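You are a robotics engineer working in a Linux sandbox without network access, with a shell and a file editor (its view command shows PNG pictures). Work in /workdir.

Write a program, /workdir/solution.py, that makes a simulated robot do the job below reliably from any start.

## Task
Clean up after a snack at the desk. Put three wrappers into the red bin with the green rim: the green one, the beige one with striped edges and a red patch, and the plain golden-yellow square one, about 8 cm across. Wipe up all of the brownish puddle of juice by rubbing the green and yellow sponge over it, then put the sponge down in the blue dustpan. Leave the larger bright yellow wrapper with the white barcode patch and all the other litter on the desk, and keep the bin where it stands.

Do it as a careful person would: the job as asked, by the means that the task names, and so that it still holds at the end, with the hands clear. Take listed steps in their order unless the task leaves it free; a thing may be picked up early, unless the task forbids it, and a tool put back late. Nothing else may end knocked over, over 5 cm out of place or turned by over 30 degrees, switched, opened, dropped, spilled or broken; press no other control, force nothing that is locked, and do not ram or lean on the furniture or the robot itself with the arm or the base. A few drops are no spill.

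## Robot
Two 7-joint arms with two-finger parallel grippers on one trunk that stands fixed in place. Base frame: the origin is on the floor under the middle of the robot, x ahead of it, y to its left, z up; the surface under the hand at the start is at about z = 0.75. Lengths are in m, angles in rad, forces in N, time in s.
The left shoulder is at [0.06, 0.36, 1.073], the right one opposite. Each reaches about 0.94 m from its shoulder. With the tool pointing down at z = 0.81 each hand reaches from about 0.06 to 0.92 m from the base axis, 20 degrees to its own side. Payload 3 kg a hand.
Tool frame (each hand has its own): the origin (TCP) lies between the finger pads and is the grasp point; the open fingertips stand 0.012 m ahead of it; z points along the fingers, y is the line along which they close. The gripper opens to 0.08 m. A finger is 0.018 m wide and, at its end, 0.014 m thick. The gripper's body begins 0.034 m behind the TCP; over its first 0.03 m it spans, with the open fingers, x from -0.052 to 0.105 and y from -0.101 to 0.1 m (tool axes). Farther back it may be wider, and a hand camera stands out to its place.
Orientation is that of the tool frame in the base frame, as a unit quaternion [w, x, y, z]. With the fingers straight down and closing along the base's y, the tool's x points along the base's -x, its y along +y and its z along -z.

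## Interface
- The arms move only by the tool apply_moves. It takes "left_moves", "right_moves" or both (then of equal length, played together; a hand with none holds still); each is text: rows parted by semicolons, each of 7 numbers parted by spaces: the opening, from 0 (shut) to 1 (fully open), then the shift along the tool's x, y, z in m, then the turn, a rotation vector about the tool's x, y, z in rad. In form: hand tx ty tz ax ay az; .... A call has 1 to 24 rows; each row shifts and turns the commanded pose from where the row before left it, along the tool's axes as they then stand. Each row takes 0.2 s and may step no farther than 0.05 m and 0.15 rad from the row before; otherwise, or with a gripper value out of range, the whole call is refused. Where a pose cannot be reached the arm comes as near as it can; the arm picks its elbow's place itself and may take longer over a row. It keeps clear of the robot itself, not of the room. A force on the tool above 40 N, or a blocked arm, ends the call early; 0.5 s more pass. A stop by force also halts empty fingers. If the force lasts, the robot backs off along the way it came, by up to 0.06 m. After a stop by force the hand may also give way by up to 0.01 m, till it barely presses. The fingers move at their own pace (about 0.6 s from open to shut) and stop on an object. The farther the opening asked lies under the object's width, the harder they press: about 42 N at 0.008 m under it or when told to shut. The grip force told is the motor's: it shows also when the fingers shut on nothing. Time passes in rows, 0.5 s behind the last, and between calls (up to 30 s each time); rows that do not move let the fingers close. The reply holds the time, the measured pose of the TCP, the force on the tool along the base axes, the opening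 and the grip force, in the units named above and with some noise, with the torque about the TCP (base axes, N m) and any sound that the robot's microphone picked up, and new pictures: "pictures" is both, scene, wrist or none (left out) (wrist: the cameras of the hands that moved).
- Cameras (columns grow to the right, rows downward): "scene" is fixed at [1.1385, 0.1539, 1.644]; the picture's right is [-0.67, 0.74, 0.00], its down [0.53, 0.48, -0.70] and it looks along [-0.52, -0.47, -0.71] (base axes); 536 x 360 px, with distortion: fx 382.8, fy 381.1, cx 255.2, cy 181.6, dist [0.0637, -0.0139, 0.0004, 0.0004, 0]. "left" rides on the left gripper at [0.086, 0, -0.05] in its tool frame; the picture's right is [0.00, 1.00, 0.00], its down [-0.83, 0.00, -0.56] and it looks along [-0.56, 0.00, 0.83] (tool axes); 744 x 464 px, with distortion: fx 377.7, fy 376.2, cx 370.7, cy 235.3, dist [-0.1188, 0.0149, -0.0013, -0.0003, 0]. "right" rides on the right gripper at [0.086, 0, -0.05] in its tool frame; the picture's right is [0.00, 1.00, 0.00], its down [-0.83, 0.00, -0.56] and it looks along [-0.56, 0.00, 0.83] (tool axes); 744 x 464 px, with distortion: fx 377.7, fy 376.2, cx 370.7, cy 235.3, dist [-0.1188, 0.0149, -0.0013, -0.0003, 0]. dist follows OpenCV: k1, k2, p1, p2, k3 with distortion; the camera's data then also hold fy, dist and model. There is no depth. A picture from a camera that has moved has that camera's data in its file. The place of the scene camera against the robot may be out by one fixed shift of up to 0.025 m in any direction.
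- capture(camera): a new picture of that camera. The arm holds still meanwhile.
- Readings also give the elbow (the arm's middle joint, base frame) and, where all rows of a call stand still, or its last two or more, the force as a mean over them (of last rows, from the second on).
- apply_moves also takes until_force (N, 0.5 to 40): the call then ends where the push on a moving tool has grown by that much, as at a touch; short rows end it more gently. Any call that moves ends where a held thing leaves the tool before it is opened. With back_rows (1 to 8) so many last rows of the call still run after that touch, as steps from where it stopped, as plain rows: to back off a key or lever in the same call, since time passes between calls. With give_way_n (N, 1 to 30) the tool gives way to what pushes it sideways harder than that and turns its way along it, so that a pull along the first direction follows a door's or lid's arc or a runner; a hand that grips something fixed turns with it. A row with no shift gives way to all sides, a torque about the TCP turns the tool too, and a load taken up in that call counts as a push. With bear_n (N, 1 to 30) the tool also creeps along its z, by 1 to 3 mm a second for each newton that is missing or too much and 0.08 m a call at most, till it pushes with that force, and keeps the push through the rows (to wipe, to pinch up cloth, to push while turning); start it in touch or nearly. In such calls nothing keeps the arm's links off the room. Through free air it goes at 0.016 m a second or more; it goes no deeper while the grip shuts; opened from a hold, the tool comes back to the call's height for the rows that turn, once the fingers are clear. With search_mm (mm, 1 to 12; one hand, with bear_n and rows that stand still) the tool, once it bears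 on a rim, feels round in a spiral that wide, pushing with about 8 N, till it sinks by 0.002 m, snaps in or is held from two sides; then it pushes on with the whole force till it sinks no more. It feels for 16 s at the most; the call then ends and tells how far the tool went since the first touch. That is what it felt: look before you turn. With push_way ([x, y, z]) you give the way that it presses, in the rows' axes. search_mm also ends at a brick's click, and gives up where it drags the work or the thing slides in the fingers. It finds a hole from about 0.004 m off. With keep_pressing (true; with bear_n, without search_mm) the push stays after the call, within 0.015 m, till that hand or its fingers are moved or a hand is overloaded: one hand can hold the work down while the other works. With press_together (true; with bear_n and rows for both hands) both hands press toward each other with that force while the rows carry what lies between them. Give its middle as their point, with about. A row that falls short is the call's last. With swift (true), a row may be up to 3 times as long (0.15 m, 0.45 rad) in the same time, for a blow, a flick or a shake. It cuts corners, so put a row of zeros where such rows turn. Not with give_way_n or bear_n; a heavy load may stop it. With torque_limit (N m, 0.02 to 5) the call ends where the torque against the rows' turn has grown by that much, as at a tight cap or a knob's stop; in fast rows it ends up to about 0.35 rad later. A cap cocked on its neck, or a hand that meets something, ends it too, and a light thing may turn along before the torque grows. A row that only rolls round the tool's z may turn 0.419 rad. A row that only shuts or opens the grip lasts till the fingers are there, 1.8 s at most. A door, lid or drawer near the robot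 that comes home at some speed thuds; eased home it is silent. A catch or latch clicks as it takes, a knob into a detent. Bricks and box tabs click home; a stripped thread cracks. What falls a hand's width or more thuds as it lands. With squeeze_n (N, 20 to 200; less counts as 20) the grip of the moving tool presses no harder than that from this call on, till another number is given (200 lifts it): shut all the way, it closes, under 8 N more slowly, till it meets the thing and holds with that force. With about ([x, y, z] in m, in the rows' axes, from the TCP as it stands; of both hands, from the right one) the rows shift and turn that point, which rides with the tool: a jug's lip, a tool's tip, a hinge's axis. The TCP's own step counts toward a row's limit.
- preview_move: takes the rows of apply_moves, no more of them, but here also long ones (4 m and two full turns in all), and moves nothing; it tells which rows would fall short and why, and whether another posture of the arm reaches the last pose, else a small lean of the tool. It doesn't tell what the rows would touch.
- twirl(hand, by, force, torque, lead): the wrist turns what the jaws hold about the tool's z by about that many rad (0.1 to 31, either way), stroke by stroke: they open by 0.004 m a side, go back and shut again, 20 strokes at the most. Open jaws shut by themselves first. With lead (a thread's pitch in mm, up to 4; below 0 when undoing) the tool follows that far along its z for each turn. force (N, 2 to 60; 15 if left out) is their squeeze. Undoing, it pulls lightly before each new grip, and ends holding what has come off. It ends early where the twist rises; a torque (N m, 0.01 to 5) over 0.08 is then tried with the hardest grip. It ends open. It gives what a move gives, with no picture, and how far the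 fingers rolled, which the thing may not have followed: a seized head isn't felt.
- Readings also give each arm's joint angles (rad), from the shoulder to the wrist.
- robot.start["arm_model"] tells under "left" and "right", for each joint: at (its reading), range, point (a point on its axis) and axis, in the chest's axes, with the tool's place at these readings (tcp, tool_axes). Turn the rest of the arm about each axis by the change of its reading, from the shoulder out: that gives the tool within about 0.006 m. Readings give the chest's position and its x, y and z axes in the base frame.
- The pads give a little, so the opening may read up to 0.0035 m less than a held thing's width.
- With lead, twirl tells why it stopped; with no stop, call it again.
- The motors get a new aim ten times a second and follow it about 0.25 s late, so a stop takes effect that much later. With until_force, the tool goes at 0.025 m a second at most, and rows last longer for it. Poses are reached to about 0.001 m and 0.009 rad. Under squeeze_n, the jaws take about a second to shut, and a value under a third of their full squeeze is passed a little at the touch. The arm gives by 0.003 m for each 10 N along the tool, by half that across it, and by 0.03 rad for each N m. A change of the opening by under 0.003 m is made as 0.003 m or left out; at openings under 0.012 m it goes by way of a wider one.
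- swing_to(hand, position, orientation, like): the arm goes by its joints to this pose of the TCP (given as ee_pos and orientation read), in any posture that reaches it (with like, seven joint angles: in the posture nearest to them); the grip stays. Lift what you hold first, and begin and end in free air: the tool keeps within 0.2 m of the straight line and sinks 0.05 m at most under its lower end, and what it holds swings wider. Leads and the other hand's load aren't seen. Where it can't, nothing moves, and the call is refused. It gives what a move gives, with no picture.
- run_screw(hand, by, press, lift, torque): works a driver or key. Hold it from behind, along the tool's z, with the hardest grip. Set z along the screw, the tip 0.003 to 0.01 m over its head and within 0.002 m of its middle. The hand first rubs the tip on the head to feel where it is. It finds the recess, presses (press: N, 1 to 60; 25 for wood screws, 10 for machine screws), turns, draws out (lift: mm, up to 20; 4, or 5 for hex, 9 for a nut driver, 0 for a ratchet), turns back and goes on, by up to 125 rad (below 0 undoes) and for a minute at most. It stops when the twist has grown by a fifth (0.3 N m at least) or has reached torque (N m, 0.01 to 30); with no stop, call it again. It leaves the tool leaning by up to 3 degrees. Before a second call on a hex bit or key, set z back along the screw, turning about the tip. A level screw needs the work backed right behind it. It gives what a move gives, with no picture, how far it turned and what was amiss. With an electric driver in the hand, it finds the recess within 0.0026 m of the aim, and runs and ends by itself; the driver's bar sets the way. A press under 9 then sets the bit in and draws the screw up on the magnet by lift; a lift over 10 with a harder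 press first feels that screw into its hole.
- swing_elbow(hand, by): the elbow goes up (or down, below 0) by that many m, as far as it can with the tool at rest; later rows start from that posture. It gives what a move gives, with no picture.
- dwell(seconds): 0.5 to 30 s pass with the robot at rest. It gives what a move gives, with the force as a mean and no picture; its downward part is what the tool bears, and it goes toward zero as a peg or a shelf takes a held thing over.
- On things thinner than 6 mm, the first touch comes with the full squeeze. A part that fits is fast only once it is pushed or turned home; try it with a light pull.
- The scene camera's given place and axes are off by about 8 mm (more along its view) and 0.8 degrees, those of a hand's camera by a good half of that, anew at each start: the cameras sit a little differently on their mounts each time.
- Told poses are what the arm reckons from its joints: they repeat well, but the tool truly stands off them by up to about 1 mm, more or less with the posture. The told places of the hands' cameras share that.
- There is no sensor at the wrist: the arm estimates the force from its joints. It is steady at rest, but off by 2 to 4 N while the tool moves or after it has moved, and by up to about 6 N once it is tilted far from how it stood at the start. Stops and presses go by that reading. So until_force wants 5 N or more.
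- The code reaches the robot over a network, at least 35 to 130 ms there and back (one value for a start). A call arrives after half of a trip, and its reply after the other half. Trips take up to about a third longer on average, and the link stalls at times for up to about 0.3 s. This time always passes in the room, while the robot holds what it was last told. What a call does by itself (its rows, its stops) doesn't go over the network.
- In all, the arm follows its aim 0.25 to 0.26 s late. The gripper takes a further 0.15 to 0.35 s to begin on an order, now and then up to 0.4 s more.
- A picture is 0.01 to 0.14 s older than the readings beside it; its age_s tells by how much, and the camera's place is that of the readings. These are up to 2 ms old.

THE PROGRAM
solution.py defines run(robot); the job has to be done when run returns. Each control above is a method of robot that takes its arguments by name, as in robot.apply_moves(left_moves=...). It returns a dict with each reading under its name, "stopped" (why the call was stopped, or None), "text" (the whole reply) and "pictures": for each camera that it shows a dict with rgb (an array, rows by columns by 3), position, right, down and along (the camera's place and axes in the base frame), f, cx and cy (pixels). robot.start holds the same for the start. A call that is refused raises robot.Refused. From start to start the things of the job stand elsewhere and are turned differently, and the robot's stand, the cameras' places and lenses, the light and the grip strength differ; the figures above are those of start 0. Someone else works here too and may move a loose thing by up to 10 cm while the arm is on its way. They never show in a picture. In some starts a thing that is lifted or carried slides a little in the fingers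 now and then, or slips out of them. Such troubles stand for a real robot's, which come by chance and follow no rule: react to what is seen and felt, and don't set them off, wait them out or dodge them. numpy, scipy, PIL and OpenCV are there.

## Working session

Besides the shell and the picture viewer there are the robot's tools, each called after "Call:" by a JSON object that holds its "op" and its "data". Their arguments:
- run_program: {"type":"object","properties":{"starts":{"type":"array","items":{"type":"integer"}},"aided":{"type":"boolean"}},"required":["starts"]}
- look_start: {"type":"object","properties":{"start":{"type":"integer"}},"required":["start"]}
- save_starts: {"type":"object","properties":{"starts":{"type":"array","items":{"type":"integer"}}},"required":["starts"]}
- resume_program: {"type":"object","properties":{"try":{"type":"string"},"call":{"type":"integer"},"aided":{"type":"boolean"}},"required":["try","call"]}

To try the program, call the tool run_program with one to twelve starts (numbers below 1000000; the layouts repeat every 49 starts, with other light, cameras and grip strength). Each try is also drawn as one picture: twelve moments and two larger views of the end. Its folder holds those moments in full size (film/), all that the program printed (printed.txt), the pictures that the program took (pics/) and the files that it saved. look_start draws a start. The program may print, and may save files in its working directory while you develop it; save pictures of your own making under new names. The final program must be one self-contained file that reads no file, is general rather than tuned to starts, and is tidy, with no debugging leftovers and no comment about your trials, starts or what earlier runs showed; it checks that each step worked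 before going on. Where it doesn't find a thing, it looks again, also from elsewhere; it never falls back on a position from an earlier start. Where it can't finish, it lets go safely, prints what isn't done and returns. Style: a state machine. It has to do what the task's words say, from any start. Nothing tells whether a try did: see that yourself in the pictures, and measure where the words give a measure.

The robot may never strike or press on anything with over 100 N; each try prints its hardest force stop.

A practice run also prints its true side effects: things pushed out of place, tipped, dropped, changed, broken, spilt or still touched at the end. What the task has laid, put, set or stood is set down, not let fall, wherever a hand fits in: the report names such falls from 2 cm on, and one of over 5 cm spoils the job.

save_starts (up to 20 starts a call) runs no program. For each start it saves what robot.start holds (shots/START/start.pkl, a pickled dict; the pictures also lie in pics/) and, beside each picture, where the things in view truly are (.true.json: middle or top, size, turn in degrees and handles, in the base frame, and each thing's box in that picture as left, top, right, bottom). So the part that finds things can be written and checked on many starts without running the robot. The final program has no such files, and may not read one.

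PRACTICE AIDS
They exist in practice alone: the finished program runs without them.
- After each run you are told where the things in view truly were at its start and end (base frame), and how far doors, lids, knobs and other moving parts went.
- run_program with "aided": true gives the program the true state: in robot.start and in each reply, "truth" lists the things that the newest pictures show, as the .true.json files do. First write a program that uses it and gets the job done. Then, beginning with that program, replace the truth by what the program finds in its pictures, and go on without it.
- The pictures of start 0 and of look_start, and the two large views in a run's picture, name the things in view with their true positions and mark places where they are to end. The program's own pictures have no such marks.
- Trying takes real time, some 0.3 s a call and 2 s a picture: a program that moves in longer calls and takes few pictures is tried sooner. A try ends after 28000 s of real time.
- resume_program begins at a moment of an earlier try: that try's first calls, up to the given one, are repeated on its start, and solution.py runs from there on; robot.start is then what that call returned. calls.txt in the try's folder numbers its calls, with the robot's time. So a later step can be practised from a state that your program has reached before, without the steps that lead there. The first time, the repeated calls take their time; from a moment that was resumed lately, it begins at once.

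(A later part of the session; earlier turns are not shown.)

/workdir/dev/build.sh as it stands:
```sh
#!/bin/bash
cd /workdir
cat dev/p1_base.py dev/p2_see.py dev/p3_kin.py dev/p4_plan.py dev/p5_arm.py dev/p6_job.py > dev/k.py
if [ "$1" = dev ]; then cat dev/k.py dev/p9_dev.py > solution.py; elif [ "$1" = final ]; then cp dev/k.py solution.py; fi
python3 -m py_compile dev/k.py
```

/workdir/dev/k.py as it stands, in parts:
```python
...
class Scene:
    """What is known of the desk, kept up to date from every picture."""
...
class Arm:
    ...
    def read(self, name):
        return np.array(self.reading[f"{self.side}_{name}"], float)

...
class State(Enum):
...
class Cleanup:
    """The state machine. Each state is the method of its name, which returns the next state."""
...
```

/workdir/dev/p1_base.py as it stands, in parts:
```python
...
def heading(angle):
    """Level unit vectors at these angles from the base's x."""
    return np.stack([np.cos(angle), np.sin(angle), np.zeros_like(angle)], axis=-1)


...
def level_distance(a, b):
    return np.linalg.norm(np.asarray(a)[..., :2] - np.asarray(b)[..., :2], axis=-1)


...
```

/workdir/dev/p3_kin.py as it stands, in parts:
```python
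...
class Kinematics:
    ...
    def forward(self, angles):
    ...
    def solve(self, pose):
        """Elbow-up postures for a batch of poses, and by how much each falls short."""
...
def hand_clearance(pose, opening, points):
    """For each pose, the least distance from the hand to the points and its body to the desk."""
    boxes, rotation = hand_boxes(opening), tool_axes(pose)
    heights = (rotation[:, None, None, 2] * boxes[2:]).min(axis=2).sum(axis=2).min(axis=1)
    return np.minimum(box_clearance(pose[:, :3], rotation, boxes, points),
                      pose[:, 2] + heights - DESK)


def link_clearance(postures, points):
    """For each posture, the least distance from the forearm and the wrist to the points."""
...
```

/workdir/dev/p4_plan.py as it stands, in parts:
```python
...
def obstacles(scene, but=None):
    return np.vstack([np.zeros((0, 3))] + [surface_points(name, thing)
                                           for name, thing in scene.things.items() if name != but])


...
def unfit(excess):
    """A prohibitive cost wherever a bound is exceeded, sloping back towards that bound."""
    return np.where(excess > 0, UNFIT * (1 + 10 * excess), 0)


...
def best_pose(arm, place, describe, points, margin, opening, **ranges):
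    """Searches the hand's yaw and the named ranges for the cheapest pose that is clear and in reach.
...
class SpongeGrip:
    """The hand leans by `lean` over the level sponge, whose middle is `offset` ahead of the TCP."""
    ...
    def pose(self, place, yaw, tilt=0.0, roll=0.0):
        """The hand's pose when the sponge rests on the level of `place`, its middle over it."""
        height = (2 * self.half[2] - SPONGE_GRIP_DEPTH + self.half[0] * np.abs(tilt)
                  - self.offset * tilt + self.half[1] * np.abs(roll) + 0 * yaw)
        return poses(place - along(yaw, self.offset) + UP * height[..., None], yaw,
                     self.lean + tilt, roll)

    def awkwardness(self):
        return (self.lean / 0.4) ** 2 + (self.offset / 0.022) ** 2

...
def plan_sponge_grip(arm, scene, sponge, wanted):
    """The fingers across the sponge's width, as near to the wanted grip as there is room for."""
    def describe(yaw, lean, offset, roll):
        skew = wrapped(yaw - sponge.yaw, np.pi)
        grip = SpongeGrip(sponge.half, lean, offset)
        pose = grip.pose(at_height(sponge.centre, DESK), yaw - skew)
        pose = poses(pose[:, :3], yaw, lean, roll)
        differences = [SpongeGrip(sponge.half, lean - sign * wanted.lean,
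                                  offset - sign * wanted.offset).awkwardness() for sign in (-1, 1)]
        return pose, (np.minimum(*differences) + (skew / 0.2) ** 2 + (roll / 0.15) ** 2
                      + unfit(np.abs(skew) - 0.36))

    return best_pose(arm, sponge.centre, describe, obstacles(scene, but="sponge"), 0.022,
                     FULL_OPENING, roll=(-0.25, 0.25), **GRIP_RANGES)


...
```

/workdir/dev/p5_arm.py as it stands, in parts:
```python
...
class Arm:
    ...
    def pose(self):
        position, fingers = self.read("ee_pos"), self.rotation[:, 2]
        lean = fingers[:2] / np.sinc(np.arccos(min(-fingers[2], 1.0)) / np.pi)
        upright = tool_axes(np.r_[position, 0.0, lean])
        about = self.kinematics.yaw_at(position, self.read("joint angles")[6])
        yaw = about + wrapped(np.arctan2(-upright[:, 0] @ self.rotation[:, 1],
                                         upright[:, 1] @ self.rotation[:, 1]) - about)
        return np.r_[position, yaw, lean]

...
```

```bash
    t['sponge']=Sighting(np.array(T['sponge']['centre']),0,yaw=bearing(d),half=SPONGE_HALF,mask=rect(T['sponge']['centre'],bearing(d),[0.046,0.031]))
    for n,m,h in (('green wrapper','pea snack wrapper',(0.036,0.03)),('beige wrapper','cake wrapper',(0.058,0.038)),('golden wrapper','toffee wrapper',(0.031,0.037))):
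        t[n]=Sighting(at_height(T[m]['centre'],DESK),0,mask=rect(T[m]['centre'],np.radians(T[m]['yaw']),h))
    t['large wrapper']=Sighting(at_height(w,DESK),0,mask=rect(w,-0.6,(0.07,0.04)))
    p=w+[-0.074,0.158]; t['puddle']=Sighting(at_height(p,DESK),0,mask=(((CHART-p)/[0.034,0.044])**2).sum(-1)<1)
    sc.bare=(CHART[...,1]<w[1]+0.448)&(CHART[...,1]>w[1]+0.08)&(CHART[...,0]>w[0]-0.2)&(CHART[...,0]<w[0]+0.25)
    return sc
def clr(arm,plan,sc,op=0.08,but=None):
    pts=obstacles(sc,but); P,s=arm.kinematics.solve(plan.pose[None])
    return '%.0f/%.0f'%(1000*min(.099,hand_clearance(plan.pose[None],op,pts)[0]),1000*min(.099,link_clearance(P,pts)[0]))
def fmt(plan): return '%.1f('%plan.cost+' '.join('%s%.0f'%(k[:2],v*(1000 if k in 'x y z ahead aside offset'.split() and abs(v)<0.051 else 100)) for k,v in plan.values.items())+')'
if __name__=='__main__':
  for k in [int(a) for a in sys.argv[2:]] or range(49):
    sc=scene_of(k); arms=[FakeArm(R,'right'),FakeArm(R,'left')]
    for a in arms: a.pose=a.rest
    t=time.time(); out='%2d'%k
    if 'w' in sys.argv[1]:
      for a in arms:
        p=plan_pinch(a,sc,sc.things['beige wrapper']); out+=' %s %s %s'%(a.side[0],fmt(p),clr(a,p,sc))
        if a.side=='left' or k==6: p=plan_drop(a,sc,np.array([0,0,0.02])); out+=' drop %.1f'%p.cost
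        if p.cost<3 and a.side=='right': break
    if 's' in sys.argv[1]:
        a=arms[0]; p=plan_stow(a,sc,SPONGE_HALF); out+=' stow %s %s'%(fmt(p),clr(a,p,sc,0.074,'sponge'))
        g=plan_sponge_grip(a,sc,sc.things['sponge'],SpongeGrip(SPONGE_HALF,p.values['lean'],p.values['offset'])); out+=' grip %s sk%.0f %s'%(fmt(g),100*wrapped(g.pose[3]-sc.things['sponge'].yaw,np.pi),clr(a,g,sc,but='sponge'))
        p=plan_stow(a,sc,SPONGE_HALF,SpongeGrip(SPONGE_HALF,g.values['lean'],g.values['offset'])); out+=' then %.1f'%p.cost
    print(out,'%.1fs'%(time.time()-t),flush=True)
E
export OMP_NUM_THREADS=1; python3 dev/offline.py w 0 1 2 > /tmp/w0.txt 2>&1; cat /tmp/w0.txt; (python3 dev/offline.py w > /tmp/w.txt 2>&1 &  sleep 3; python3 dev/offline.py s > /tmp/s.txt 2>&1; wait); cat /tmp/w.txt /tmp/s.txt
```

```text
 0 r 0.1(le7 ah-1 as-0) 41/49 0.4s
 1 r 0.0(le-1 ah0 as-0) 48/73 0.3s
 2 r 0.2(le13 ah-2 as-0) 35/41 0.3s
 0 r 0.1(le7 ah-1 as-0) 41/49 0.4s
 1 r 0.0(le-1 ah0 as-0) 48/73 0.3s
 2 r 0.2(le13 ah-2 as-0) 35/41 0.4s
 3 r 0.0(le1 ah0 as-0) 48/71 0.3s
 4 r 0.1(le5 ah-1 as1) 25/25 0.3s
 5 r 0.1(le-5 ah0 as1) 46/25 0.4s
 6 r 236.8(le-52 ah40 as-14) 3/99 drop 4.8 l 1.4(le33 ah-10 as-0) 24/69 drop 2.5 1.4s
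 7 r 0.1(le8 ah-2 as-0) 46/81 0.3s
 8 r 0.0(le1 ah1 as0) 34/44 0.4s
 9 r 0.5(le22 ah-3 as-1) 24/30 0.4s
10 r 0.0(le1 ah-1 as-0) 48/63 0.4s
11 r 0.0(le0 ah0 as-0) 44/34 0.4s
12 r 0.6(le24 ah-4 as-2) 36/38 0.4s
13 r 1.1(le31 ah-6 as1) 21/32 0.4s
14 r 0.4(le17 ah-4 as1) 25/22 0.4s
15 r 0.4(le18 ah-4 as-2) 42/57 0.4s
16 r 2.2(le34 ah-20 as0) 23/22 0.4s
17 r 0.0(le-0 ah-1 as-0) 44/49 0.4s
18 r 0.0(le0 ah0 as-0) 48/90 0.3s
19 r 0.0(le2 ah1 as-1) 48/66 0.3s
20 r 0.5(le22 ah-4 as-1) 37/25 0.4s
21 r 3.8(le-52 ah17 as3) 21/54 l 111.7(le-52 ah40 as8) 25/99 drop 8.7 1.1s
22 r 2.4(le-43 ah15 as0) 24/32 0.4s
23 r 1.1(le30 ah-10 as0) 27/25 0.4s
24 r 0.4(le18 ah-4 as-0) 43/62 0.3s
25 r 0.3(le15 ah-3 as0) 25/23 0.4s
26 r 0.1(le11 ah-2 as0) 33/35 0.4s
27 r 0.0(le-0 ah0 as0) 28/33 0.4s
28 r 0.1(le8 ah-1 as-1) 35/50 0.3s
29 r 1.3(le34 ah-10 as-1) 23/23 0.4s
30 r 0.0(le2 ah-0 as-0) 48/51 0.4s
31 r 0.0(le1 ah-0 as0) 48/51 0.3s
32 r 0.0(le-1 ah0 as-0) 48/65 0.3s
33 r 0.1(le8 ah-1 as-0) 31/31 0.4s
34 r 0.0(le1 ah-1 as0) 48/71 0.3s
35 r 0.0(le3 ah-1 as-0) 47/47 0.3s
36 r 0.0(le1 ah-0 as0) 43/36 0.3s
37 r 0.2(le14 ah-4 as-1) 45/99 0.3s
38 r 0.0(le-1 ah-0 as-0) 48/75 0.3s
39 r 0.0(le1 ah0 as-0) 29/45 0.3s
40 r 0.0(le-0 ah-0 as-0) 48/55 0.3s
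41 r 0.9(le28 ah-9 as0) 26/25 0.4s
42 r 0.6(le23 ah-6 as0) 36/75 0.4s
43 r 0.0(le1 ah-0 as-0) 48/84 0.4s
44 r 0.0(le0 ah-0 as-0) 48/64 0.4s
45 r 0.0(le1 ah-1 as0) 48/40 0.4s
46 r 0.0(le1 ah0 as0) 48/93 0.3s
47 r 0.0(le2 ah-1 as-0) 25/43 0.3s
48 r 0.6(le24 ah-6 as-1) 33/45 0.4s
 0 stow 0.1(x0 y2 ti3 ro0 le6 of1) 12/49 grip 0.0(ro1 le5 of1) sk0 58/98 then 0.1 1.0s
 1 stow 0.5(x-1 y-11 ti-3 ro-1 le10 of6) 9/19 grip 0.2(ro-1 le-18 of-9) sk3 20/49 then 106.5 1.0s
 2 stow 1.2(x3 y6 ti10 ro3 le19 of5) 9/58 grip 0.1(ro0 le20 of4) sk0 25/65 then 1.0 0.9s
 3 stow 0.4(x-3 y-12 ti2 ro-3 le6 of1) 10/11 grip 0.1(ro-1 le-10 of-4) sk2 20/54 then 0.6 1.0s
 4 stow 0.1(x1 y2 ti2 ro-0 le7 of3) 13/75 grip 0.0(ro-0 le8 of2) sk-2 22/52 then 0.1 0.9s
 5 stow 0.1(x3 y-0 ti-0 ro1 le1 of0) 14/99 grip 0.0(ro0 le-2 of-1) sk0 59/95 then 0.1 0.9s
 6 stow 3.9(x-7 y-19 ti-10 ro8 le-39 of-16) 6/99 grip 1.0(ro-9 le21 of8) sk-1 17/49 then 4.7 1.0s
 7 stow 0.0(x-2 y-0 ti1 ro-1 le-1 of0) 17/45 grip 0.0(ro-0 le-0 of-1) sk-1 60/87 then 0.0 0.9s
 8 stow 0.0(x-1 y-0 ti-1 ro1 le-2 of0) 13/99 grip 0.1(ro0 le2 of-1) sk-0 22/59 then 0.0 0.9s
 9 stow 0.4(x-8 y5 ti4 ro2 le8 of1) 10/89 grip 3.3(ro-7 le-48 of-17) sk16 10/72 then 2.2 1.0s
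10 stow 0.2(x6 y-2 ti3 ro0 le5 of-1) 12/14 grip 0.0(ro0 le-3 of1) sk0 59/99 then 0.5 1.0s
11 stow 0.2(x1 y-6 ti3 ro0 le11 of1) 11/12 grip 0.4(ro-3 le-24 of-6) sk2 18/63 then 0.6 1.0s
12 stow 0.1(x0 y0 ti1 ro0 le-2 of-0) 15/31 grip 0.0(ro0 le-2 of-1) sk-0 29/65 then 0.1 1.0s
13 stow 0.1(x-2 y-1 ti-0 ro0 le2 of-1) 16/94 grip 0.0(ro0 le-4 of1) sk1 41/58 then 0.1 0.9s
14 stow 0.1(x-0 y1 ti2 ro3 le4 of1) 15/67 grip 0.1(ro-1 le-3 of-1) sk-0 31/99 then 0.2 0.9s
15 stow 0.0(x2 y-2 ti0 ro-0 le0 of-1) 15/21 grip 0.1(ro-1 le6 of3) sk-1 21/44 then 0.1 1.0s
16 stow 0.1(x-2 y3 ti1 ro-2 le-4 of-0) 13/70 grip 0.0(ro0 le-4 of1) sk0 34/49 then 0.1 0.9s
17 stow 0.3(x1 y-2 ti-5 ro-1 le-12 of-2) 11/12 grip 0.1(ro0 le17 of3) sk-3 21/50 then 0.5 1.1s
18 stow 0.1(x5 y0 ti1 ro-1 le4 of-1) 13/29 grip 0.1(ro-0 le-5 of0) sk0 45/99 then 0.3 1.0s
19 stow 0.3(x-3 y-7 ti1 ro2 le13 of2) 12/11 grip 0.1(ro-1 le-13 of-2) sk0 22/64 then 0.4 1.0s
20 stow 4.4(x4 y-20 ti19 ro-6 le17 of12) 6/22 grip 0.0(ro0 le19 of12) sk-1 53/99 then 4.3 1.0s
21 stow 0.0(x2 y1 ti-0 ro-1 le5 of-1) 12/76 grip 0.0(ro-0 le-4 of0) sk-1 59/69 then 0.0 0.9s
22 stow 2.1(x1 y8 ti-9 ro-7 le-32 of2) 8/96 grip 0.0(ro1 le33 of-1) sk1 32/99 then 2.7 0.9s
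23 stow 0.0(x3 y-1 ti1 ro0 le4 of0) 12/30 grip 0.1(ro-0 le-4 of-0) sk0 59/99 then 0.0 0.9s
24 stow 0.2(x1 y-7 ti2 ro-3 le4 of2) 11/13 grip 0.0(ro0 le-5 of-1) sk-0 59/99 then 0.3 1.0s
25 stow 0.7(x3 y0 ti6 ro-3 le10 of11) 9/38 grip 1.0(ro-6 le35 of19) sk-9 19/75 then 1.9 1.0s
26 stow 0.0(x1 y-0 ti0 ro-1 le-2 of-0) 12/25 grip 0.1(ro-0 le2 of-0) sk1 53/99 then 0.0 1.0s
27 stow 1.4(x8 y10 ti2 ro-0 le11 of11) 6/23 grip 0.1(ro-0 le-11 of-10) sk1 57/99 then 106.6 1.0s
28 stow 3.8(x2 y-3 ti17 ro1 le15 of22) 5/5 grip 0.1(ro-0 le-15 of-23) sk0 27/78 then 108.2 1.0s
29 stow 1.6(x3 y-11 ti14 ro3 le4 of11) 12/10 grip 0.4(ro-2 le-19 of-17) sk5 20/56 then 2.2 1.1s
30 stow 0.0(x1 y-2 ti1 ro0 le2 of1) 14/82 grip 0.1(ro-0 le-1 of-1) sk-0 25/64 then 0.0 0.9s
31 stow 0.0(x1 y2 ti0 ro1 le2 of1) 16/30 grip 1.5(ro-7 le33 of13) sk-8 16/72 then 1.0 1.0s
32 stow 0.1(x2 y0 ti-1 ro2 le2 of1) 17/99 grip 0.1(ro-0 le-1 of-2) sk0 27/70 then 0.1 0.9s
33 stow 0.0(x2 y-2 ti0 ro0 le1 of-1) 14/81 grip 0.0(ro0 le2 of-1) sk-0 59/85 then 0.0 0.9s
34 stow 0.0(x-1 y-1 ti0 ro-0 le3 of-1) 15/44 grip 0.0(ro0 le-3 of2) sk1 59/99 then 0.0 0.9s
35 stow 0.0(x-2 y2 ti2 ro0 le-1 of1) 13/99 grip 0.0(ro-1 le4 of-1) sk1 59/74 then 0.0 0.9s
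36 stow 0.1(x-0 y-1 ti-1 ro-1 le1 of1) 13/99 grip 1.2(ro-4 le-28 of-9) sk7 16/64 then 0.8 0.9s
37 stow 0.2(x-1 y4 ti-1 ro-2 le-6 of-4) 13/25 grip 0.0(ro-1 le-6 of-4) sk0 58/79 then 0.2 0.9s
38 stow 0.0(x-2 y-0 ti-0 ro0 le-0 of1) 16/42 grip 0.1(ro0 le0 of2) sk1 37/84 then 0.0 0.9s
39 stow 0.1(x-1 y-1 ti-1 ro0 le9 of3) 11/34 grip 0.5(ro-7 le6 of2) sk-1 16/57 then 0.1 0.9s
40 stow 2.4(x-0 y-11 ti12 ro-0 le24 of10) 5/13 grip 0.0(ro-1 le25 of9) sk-1 46/99 then 1.7 1.0s
41 stow 0.4(x2 y-4 ti5 ro-3 le11 of2) 11/99 grip 0.0(ro0 le-12 of-1) sk1 45/46 then 0.5 0.9s
42 stow 3.3(x12 y3 ti-15 ro-1 le35 of16) 12/12 grip 0.0(ro1 le32 of16) sk-0 38/99 then 2.6 1.0s
43 stow 0.0(x-1 y-2 ti-1 ro-0 le-2 of-0) 15/41 grip 0.1(ro0 le3 of0) sk0 37/85 then 0.0 0.9s
44 stow 0.0(x2 y0 ti1 ro-0 le-0 of-1) 12/41 grip 0.1(ro-1 le3 of2) sk-0 21/60 then 0.0 0.9s
45 stow 0.0(x0 y1 ti-1 ro1 le-1 of0) 17/99 grip 0.0(ro0 le7 of-1) sk-1 22/39 then 0.0 0.9s
46 stow 0.4(x0 y-5 ti4 ro-4 le14 of-1) 11/48 grip 0.0(ro0 le13 of-1) sk0 39/65 then 0.4 0.9s
47 stow 0.1(x-2 y0 ti-2 ro0 le0 of0) 16/56 grip 0.1(ro-0 le0 of-0) sk-0 31/71 then 0.1 1.1s
48 stow 0.4(x-2 y-5 ti-1 ro2 le-13 of1) 12/11 grip 0.1(ro0 le-13 of1) sk-0 41/96 then 0.3 1.0s
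```

```bash
cd /workdir; python3 - <<'E'
s=open('dev/p4_plan.py').read()
a=s.index('        differences = ['); b=s.index('    return best_pose(arm, sponge.centre')
s=s[:a]+'''        difference = SpongeGrip(sponge.half, lean - wanted.lean, offset - wanted.offset)
        return pose, (difference.awkwardness() + (skew / 0.2) ** 2 + (roll / 0.15) ** 2
                      + unfit(np.abs(skew) - 0.36))

'''+s[b:]
open('dev/p4_plan.py','w').write(s)
E
cat > dev/p9_dev.py <<'E'


# ======================= development logging (not part of the final file) =======================
import json as _json, time as _time, traceback as _tb
_log = open('log.txt', 'w')
def _say(*a):
    print(*a, file=_log, flush=True)
_NM = {'bin':'red bin','sponge':'sponge','green wrapper':'pea snack wrapper','golden wrapper':'toffee wrapper','beige wrapper':'cake wrapper','dustpan':'desk dustpan','tumbler':'pink star cap','large wrapper':'wafer wrapper'}
_T = {}; _job = []; _calls = [0]; _now = [0.0]
def _f(v, d=3): return '[' + ' '.join(f'{x:.{d}f}' for x in np.ravel(v)) + ']'
def _truth(rep):
    t = rep.get('truth')
    if t is None: return
    if isinstance(t, dict) and 'things' in t: t = t['things']
    for x in t:
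        old = _T.get(x['name'])
        if old is not None and np.linalg.norm(np.subtract(old['centre'], x['centre'])) > 0.003:
            _say('      TRUTH', x['name'], _f(old['centre']), '->', _f(x['centre']))
        _T[x['name']] = x
class _Robot:
    def __init__(s, r): s.r = r; s.start = r.start; s.Refused = r.Refused; _truth(r.start)
    def apply_moves(s, **kw):
        _calls[0] += 1
        rep = s.r.apply_moves(**kw); _truth(rep); _now[0] = rep['time']
        side = 'left' if 'left_moves' in kw else 'right'
        job = _job[0]; arm = job.arms[side == 'left']
        old, arm.reading = arm.reading, rep
        pts = job.obstacles(); P = arm.kinematics.forward(arm.read('joint angles'))
        Q, _ = arm.kinematics.solve(arm.pose[None])
        opts = {k: v for k, v in kw.items() if k not in ('pictures', side + '_moves')}
        _say('   #%d t%.1f %s n%d' % (_calls[0], rep['time'], side[0], kw[side + '_moves'].count(';') + 1), _f(arm.pose), 'F', _f(arm.read('ft_force'), 0), 'w%.4f g%.0f' % (arm.read('gripper_width'), arm.read('grasp_force')),
             'clr %.0f/%.0f/%.0f' % tuple(1000 * min(0.099, c[0]) for c in (hand_clearance(arm.pose[None], arm.opening, pts), link_clearance(P, pts), link_clearance(Q, pts))),
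             'q', _f(arm.read('joint angles'), 1), opts or '', rep['stopped'] or '', *[l for l in rep['text'].split('\n') if 'sound' in l or 'short' in l])
        arm.reading = old
        return rep
    def capture(s, **kw):
        _calls[0] += 1
        rep = s.r.capture(**kw); _truth(rep); return rep
    def __getattr__(s, name):
        def call(**kw):
            _calls[0] += 1; rep = getattr(s.r, name)(**kw); _say('   #%d' % _calls[0], name, kw, rep.get('stopped')); return rep
        return call
_take_in = Scene.take_in
def _logged_take_in(self, side, picture, opening, load=None):
    view, seen = _take_in(self, side, picture, opening, load)
    out = []
    for n, t in seen.items():
        e = ''
        if _NM.get(n) in _T:
            c = np.array(_T[_NM[n]]['centre'])
            if n == 'dustpan': c = c - 0.05 * heading(np.radians(_T[_NM[n]]['yaw']))
            e = ' e%.0f' % (1000 * level_distance(c, t.centre))
        out.append('%s%s%s%s' % (n.split()[0], _f(t.centre[:2]), e, '' if t.whole else ' part'))
    _say('  LOOK #%d' % _calls[0], side, 'eye', _f(view.eye, 2), '|', ', '.join(out))
    return view, seen
Scene.take_in = _logged_take_in
def _wrap_plan(name):
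    f = globals()[name]
    def g(arm, *a, **k):
        t = _time.process_time(); p = f(arm, *a, **k)
        _say('  %s %s cost %.1f' % (name, arm.side[0], p.cost), _f(p.pose), {k: round(float(v), 3) for k, v in p.values.items()}, '%.1fs' % (_time.process_time() - t))
        return p
    globals()[name] = g
for _n in [n for n in list(globals()) if n.startswith('plan_')]: _wrap_plan(_n)
def _wrap_state(name):
    f = getattr(Cleanup, name)
    def g(self):
        if name != 'choose': _say(name.upper(), self.job, 't%.0f' % _now[0])
        try:
            return f(self)
        except Exception as e:
            _say('!! TROUBLE', name, repr(e)); raise
        finally:
            if getattr(self, 'debug', None) is not None: _say('  DEBUG', self.debug); self.debug = None
    setattr(Cleanup, name, g)
for _s in State:
    if _s is not State.DONE: _wrap_state(_s.name.lower())
def run(robot):
    job = Cleanup(_Robot(robot)); _job.append(job)
    job.run()
    print('t=%.0f calls=%d cpu=%.0f' % (_now[0], _calls[0], _time.process_time()))
E
dev/build.sh dev
```

```text
(no output)
```

Call:
{"op": "run_program", "data": {"starts": [0], "aided": true}}

```text
start 0: the program ran to its end; ended at 17 s after 19 calls; force stops 0; side effects: sponge was laid on the spill, not wiped over it; picture: runs/015_start0/film.png
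truly, at the start (base frame, m): toffee wrapper middle [0.423, -0.122, 0.757], turned 123.0 degrees; red bin middle [0.771, -0.288, 0.849], turned -87.0 degrees; pea snack wrapper middle [0.553, -0.055, 0.755], turned 21.0 degrees; cake wrapper middle [0.794, -0.048, 0.754], turned 105.0 degrees; sponge middle [0.555, -0.18, 0.766]; desk dustpan middle [0.788, -0.571, 0.778], turned 128.0 degrees
truly, at the end (base frame, m): toffee wrapper middle [0.423, -0.122, 0.757], turned 123.0 degrees; red bin middle [0.771, -0.288, 0.849], turned -87.0 degrees; pea snack wrapper middle [0.553, -0.055, 0.755], turned 21.0 degrees; cake wrapper middle [0.794, -0.048, 0.754], turned 105.0 degrees; sponge middle [0.555, -0.18, 0.766]; desk dustpan middle [0.788, -0.571, 0.778], turned 128.0 degrees; green bin ring middle [0.771, -0.288, 0.938], turned -87.0 degrees; wafer wrapper middle [0.47, -0.443, 0.756], turned -39.0 degrees; cupcake lid middle [0.977, -0.134, 0.87], turned -90.0 degrees; cupcake bottle middle [0.978, -0.134, 0.835], turned -90.0 degrees
SURVEY: the arm fell short
PINCH_WRAPPER: row 1 steps farther than a row can; nothing moved
RECOVER: row 1 steps farther than a row can; nothing moved
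RECOVER: row 1 steps farther than a row can; nothing moved
RECOVER: row 1 steps farther than a row can; nothing moved
RECOVER: row 1 steps farther than a row can; nothing moved
RECOVER: row 1 steps farther than a row can; nothing moved
RECOVER: row 1 steps farther than a row can; nothing moved
RECOVER: row 1 steps farther than a row can; nothing moved
RECOVER: row 1 steps farther than a row can; nothing moved
RECOVER: row 1 steps farther than a row can; nothing moved
RECOVER: row 1 steps farther than a row can; nothing moved
RECOVER: row 1 steps farther than a row can; nothing moved
RECOVER: row 1 steps farther than a row can; nothing moved
Not done: the green wrapper is not in the bin.
Not done: the beige wrapper is not in the bin.
Not done: the golden wrapper is not in the bin.
Not done: the puddle is not wiped up.
Not done: the sponge is not in the dustpan.
t=16 calls=19 cpu=2
```

```bash
cd /workdir; head -20 runs/015_start0/log.txt | cut -c1-260; head -8 runs/015_start0/calls.txt | cut -c1-300
```

```text
SURVEY None t0
  LOOK #0 right eye [0.36 -0.45 1.27] | bin[0.767 -0.289] e4 part, rail[0.943 -0.254], dustpan[0.811 -0.608] e8, sponge[0.556 -0.181] e2, green[0.551 -0.065] e10, large[0.468 -0.436], golden[0.431 -0.122] e8, beige[0.782 -0.052] e13 part, puddle[0.403 -0.282]
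  LOOK #0 left eye [0.40 0.02 1.22] | bin[0.767 -0.296] e9 part, dustpan[0.805 -0.626] e21 part, sponge[0.544 -0.183] e12, green[0.540 -0.063] e15, beige[0.782 -0.061] e18, puddle[0.401 -0.289] part
   #1 t4.0 l n13 [0.379 0.431 1.200 0.002 -0.000 -0.002] F [1 -0 -0] w0.0800 g0 clr 99/99/99 q [0.3 -0.8 -0.4 2.4 -0.3 1.5 0.1]  
  plan_look r cost 0.0 [0.683 -0.265 1.293 0.088 0.095 0.009] {'ahead': 0.096, 'aside': 0.001, 'further': 0.996} 0.3s
   #2 t7.5 r n9 [0.683 -0.265 1.295 -0.086 0.096 0.008] F [0 -1 -1] w0.0800 g0 clr 99/99/99 q [0.0 0.2 0.2 1.2 -0.0 1.6 0.1]  
   #3 t9.2 r n2 [0.683 -0.265 1.292 -0.088 0.100 0.010] F [2 0 -1] w0.0800 g0 clr 99/99/99 q [0.0 0.2 0.2 1.2 -0.0 1.6 0.1]  
   #4 t10.2 r n2 [0.683 -0.266 1.294 -0.088 0.092 0.006] F [0 0 -1] w0.0800 g0 clr 99/99/99 q [0.0 0.2 0.2 1.2 -0.1 1.6 0.1]  
!! TROUBLE survey Trouble('the arm fell short')
RECOVER None t10
   #5 t12.0 r n6 [0.684 -0.265 1.294 0.084 0.093 0.012] F [-0 -1 -1] w0.0800 g0 clr 99/99/99 q [0.0 0.2 0.2 1.2 -0.0 1.6 0.3]  
PINCH_WRAPPER green wrapper t12
  plan_pinch r cost 0.1 [0.540 -0.063 0.764 -0.884 -0.001 0.001] {'lean': -0.002, 'ahead': 0.001, 'aside': 0.0} 0.3s
  plan_hover r cost 0.0 [0.540 -0.063 0.874 -0.884 -0.001 0.001] {'x': 0.0, 'y': 0.0, 'z': 0.11} 0.3s
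   #6 t16.0 r n14 [0.540 -0.063 0.874 0.889 0.002 0.004] F [2 -2 0] w0.0800 g0 clr 99/99/99 q [0.3 0.4 0.2 2.2 -0.1 0.6 1.5]  
!! TROUBLE pinch_wrapper Refused('row 1 steps farther than a row can; nothing moved')
RECOVER green wrapper t16
!! TROUBLE recover Refused('row 1 steps farther than a row can; nothing moved')
RECOVER green wrapper t16
!! TROUBLE recover Refused('row 1 steps farther than a row can; nothing moved')
1 4.0 s apply_moves
2 7.5 s apply_moves
3 9.2 s apply_moves
4 10.2 s apply_moves
5 12.0 s apply_moves
6 16.0 s apply_moves
```

```bash
cd /workdir; sed -i 's/np.arctan2(-upright\[:, 0\] @/np.arctan2(upright[:, 0] @/' dev/p5_arm.py; dev/build.sh dev
```

```text
(no output)
```

Call:
{"op": "run_program", "data": {"starts": [0], "aided": true}}

```text
start 0: the program ran to its end; ended at 177 s after 75 calls; force stops 1, the hardest at 40 N; side effects: none; picture: runs/016_start0/film.png
truly, at the start (base frame, m): toffee wrapper middle [0.423, -0.122, 0.757], turned 123.0 degrees; red bin middle [0.771, -0.288, 0.849], turned -87.0 degrees; pea snack wrapper middle [0.553, -0.055, 0.755], turned 21.0 degrees; cake wrapper middle [0.794, -0.048, 0.754], turned 105.0 degrees; sponge middle [0.555, -0.18, 0.766]; desk dustpan middle [0.788, -0.571, 0.778], turned 128.0 degrees
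truly, at the end (base frame, m): toffee wrapper middle [0.752, -0.3, 0.777]; red bin middle [0.771, -0.288, 0.849], turned -87.0 degrees; pea snack wrapper middle [0.779, -0.266, 0.759]; cake wrapper middle [0.768, -0.274, 0.767]; sponge middle [0.813, -0.608, 0.769], turned 129.0 degrees; desk dustpan middle [0.788, -0.571, 0.778], turned 128.0 degrees
t=176 calls=75 cpu=16
```

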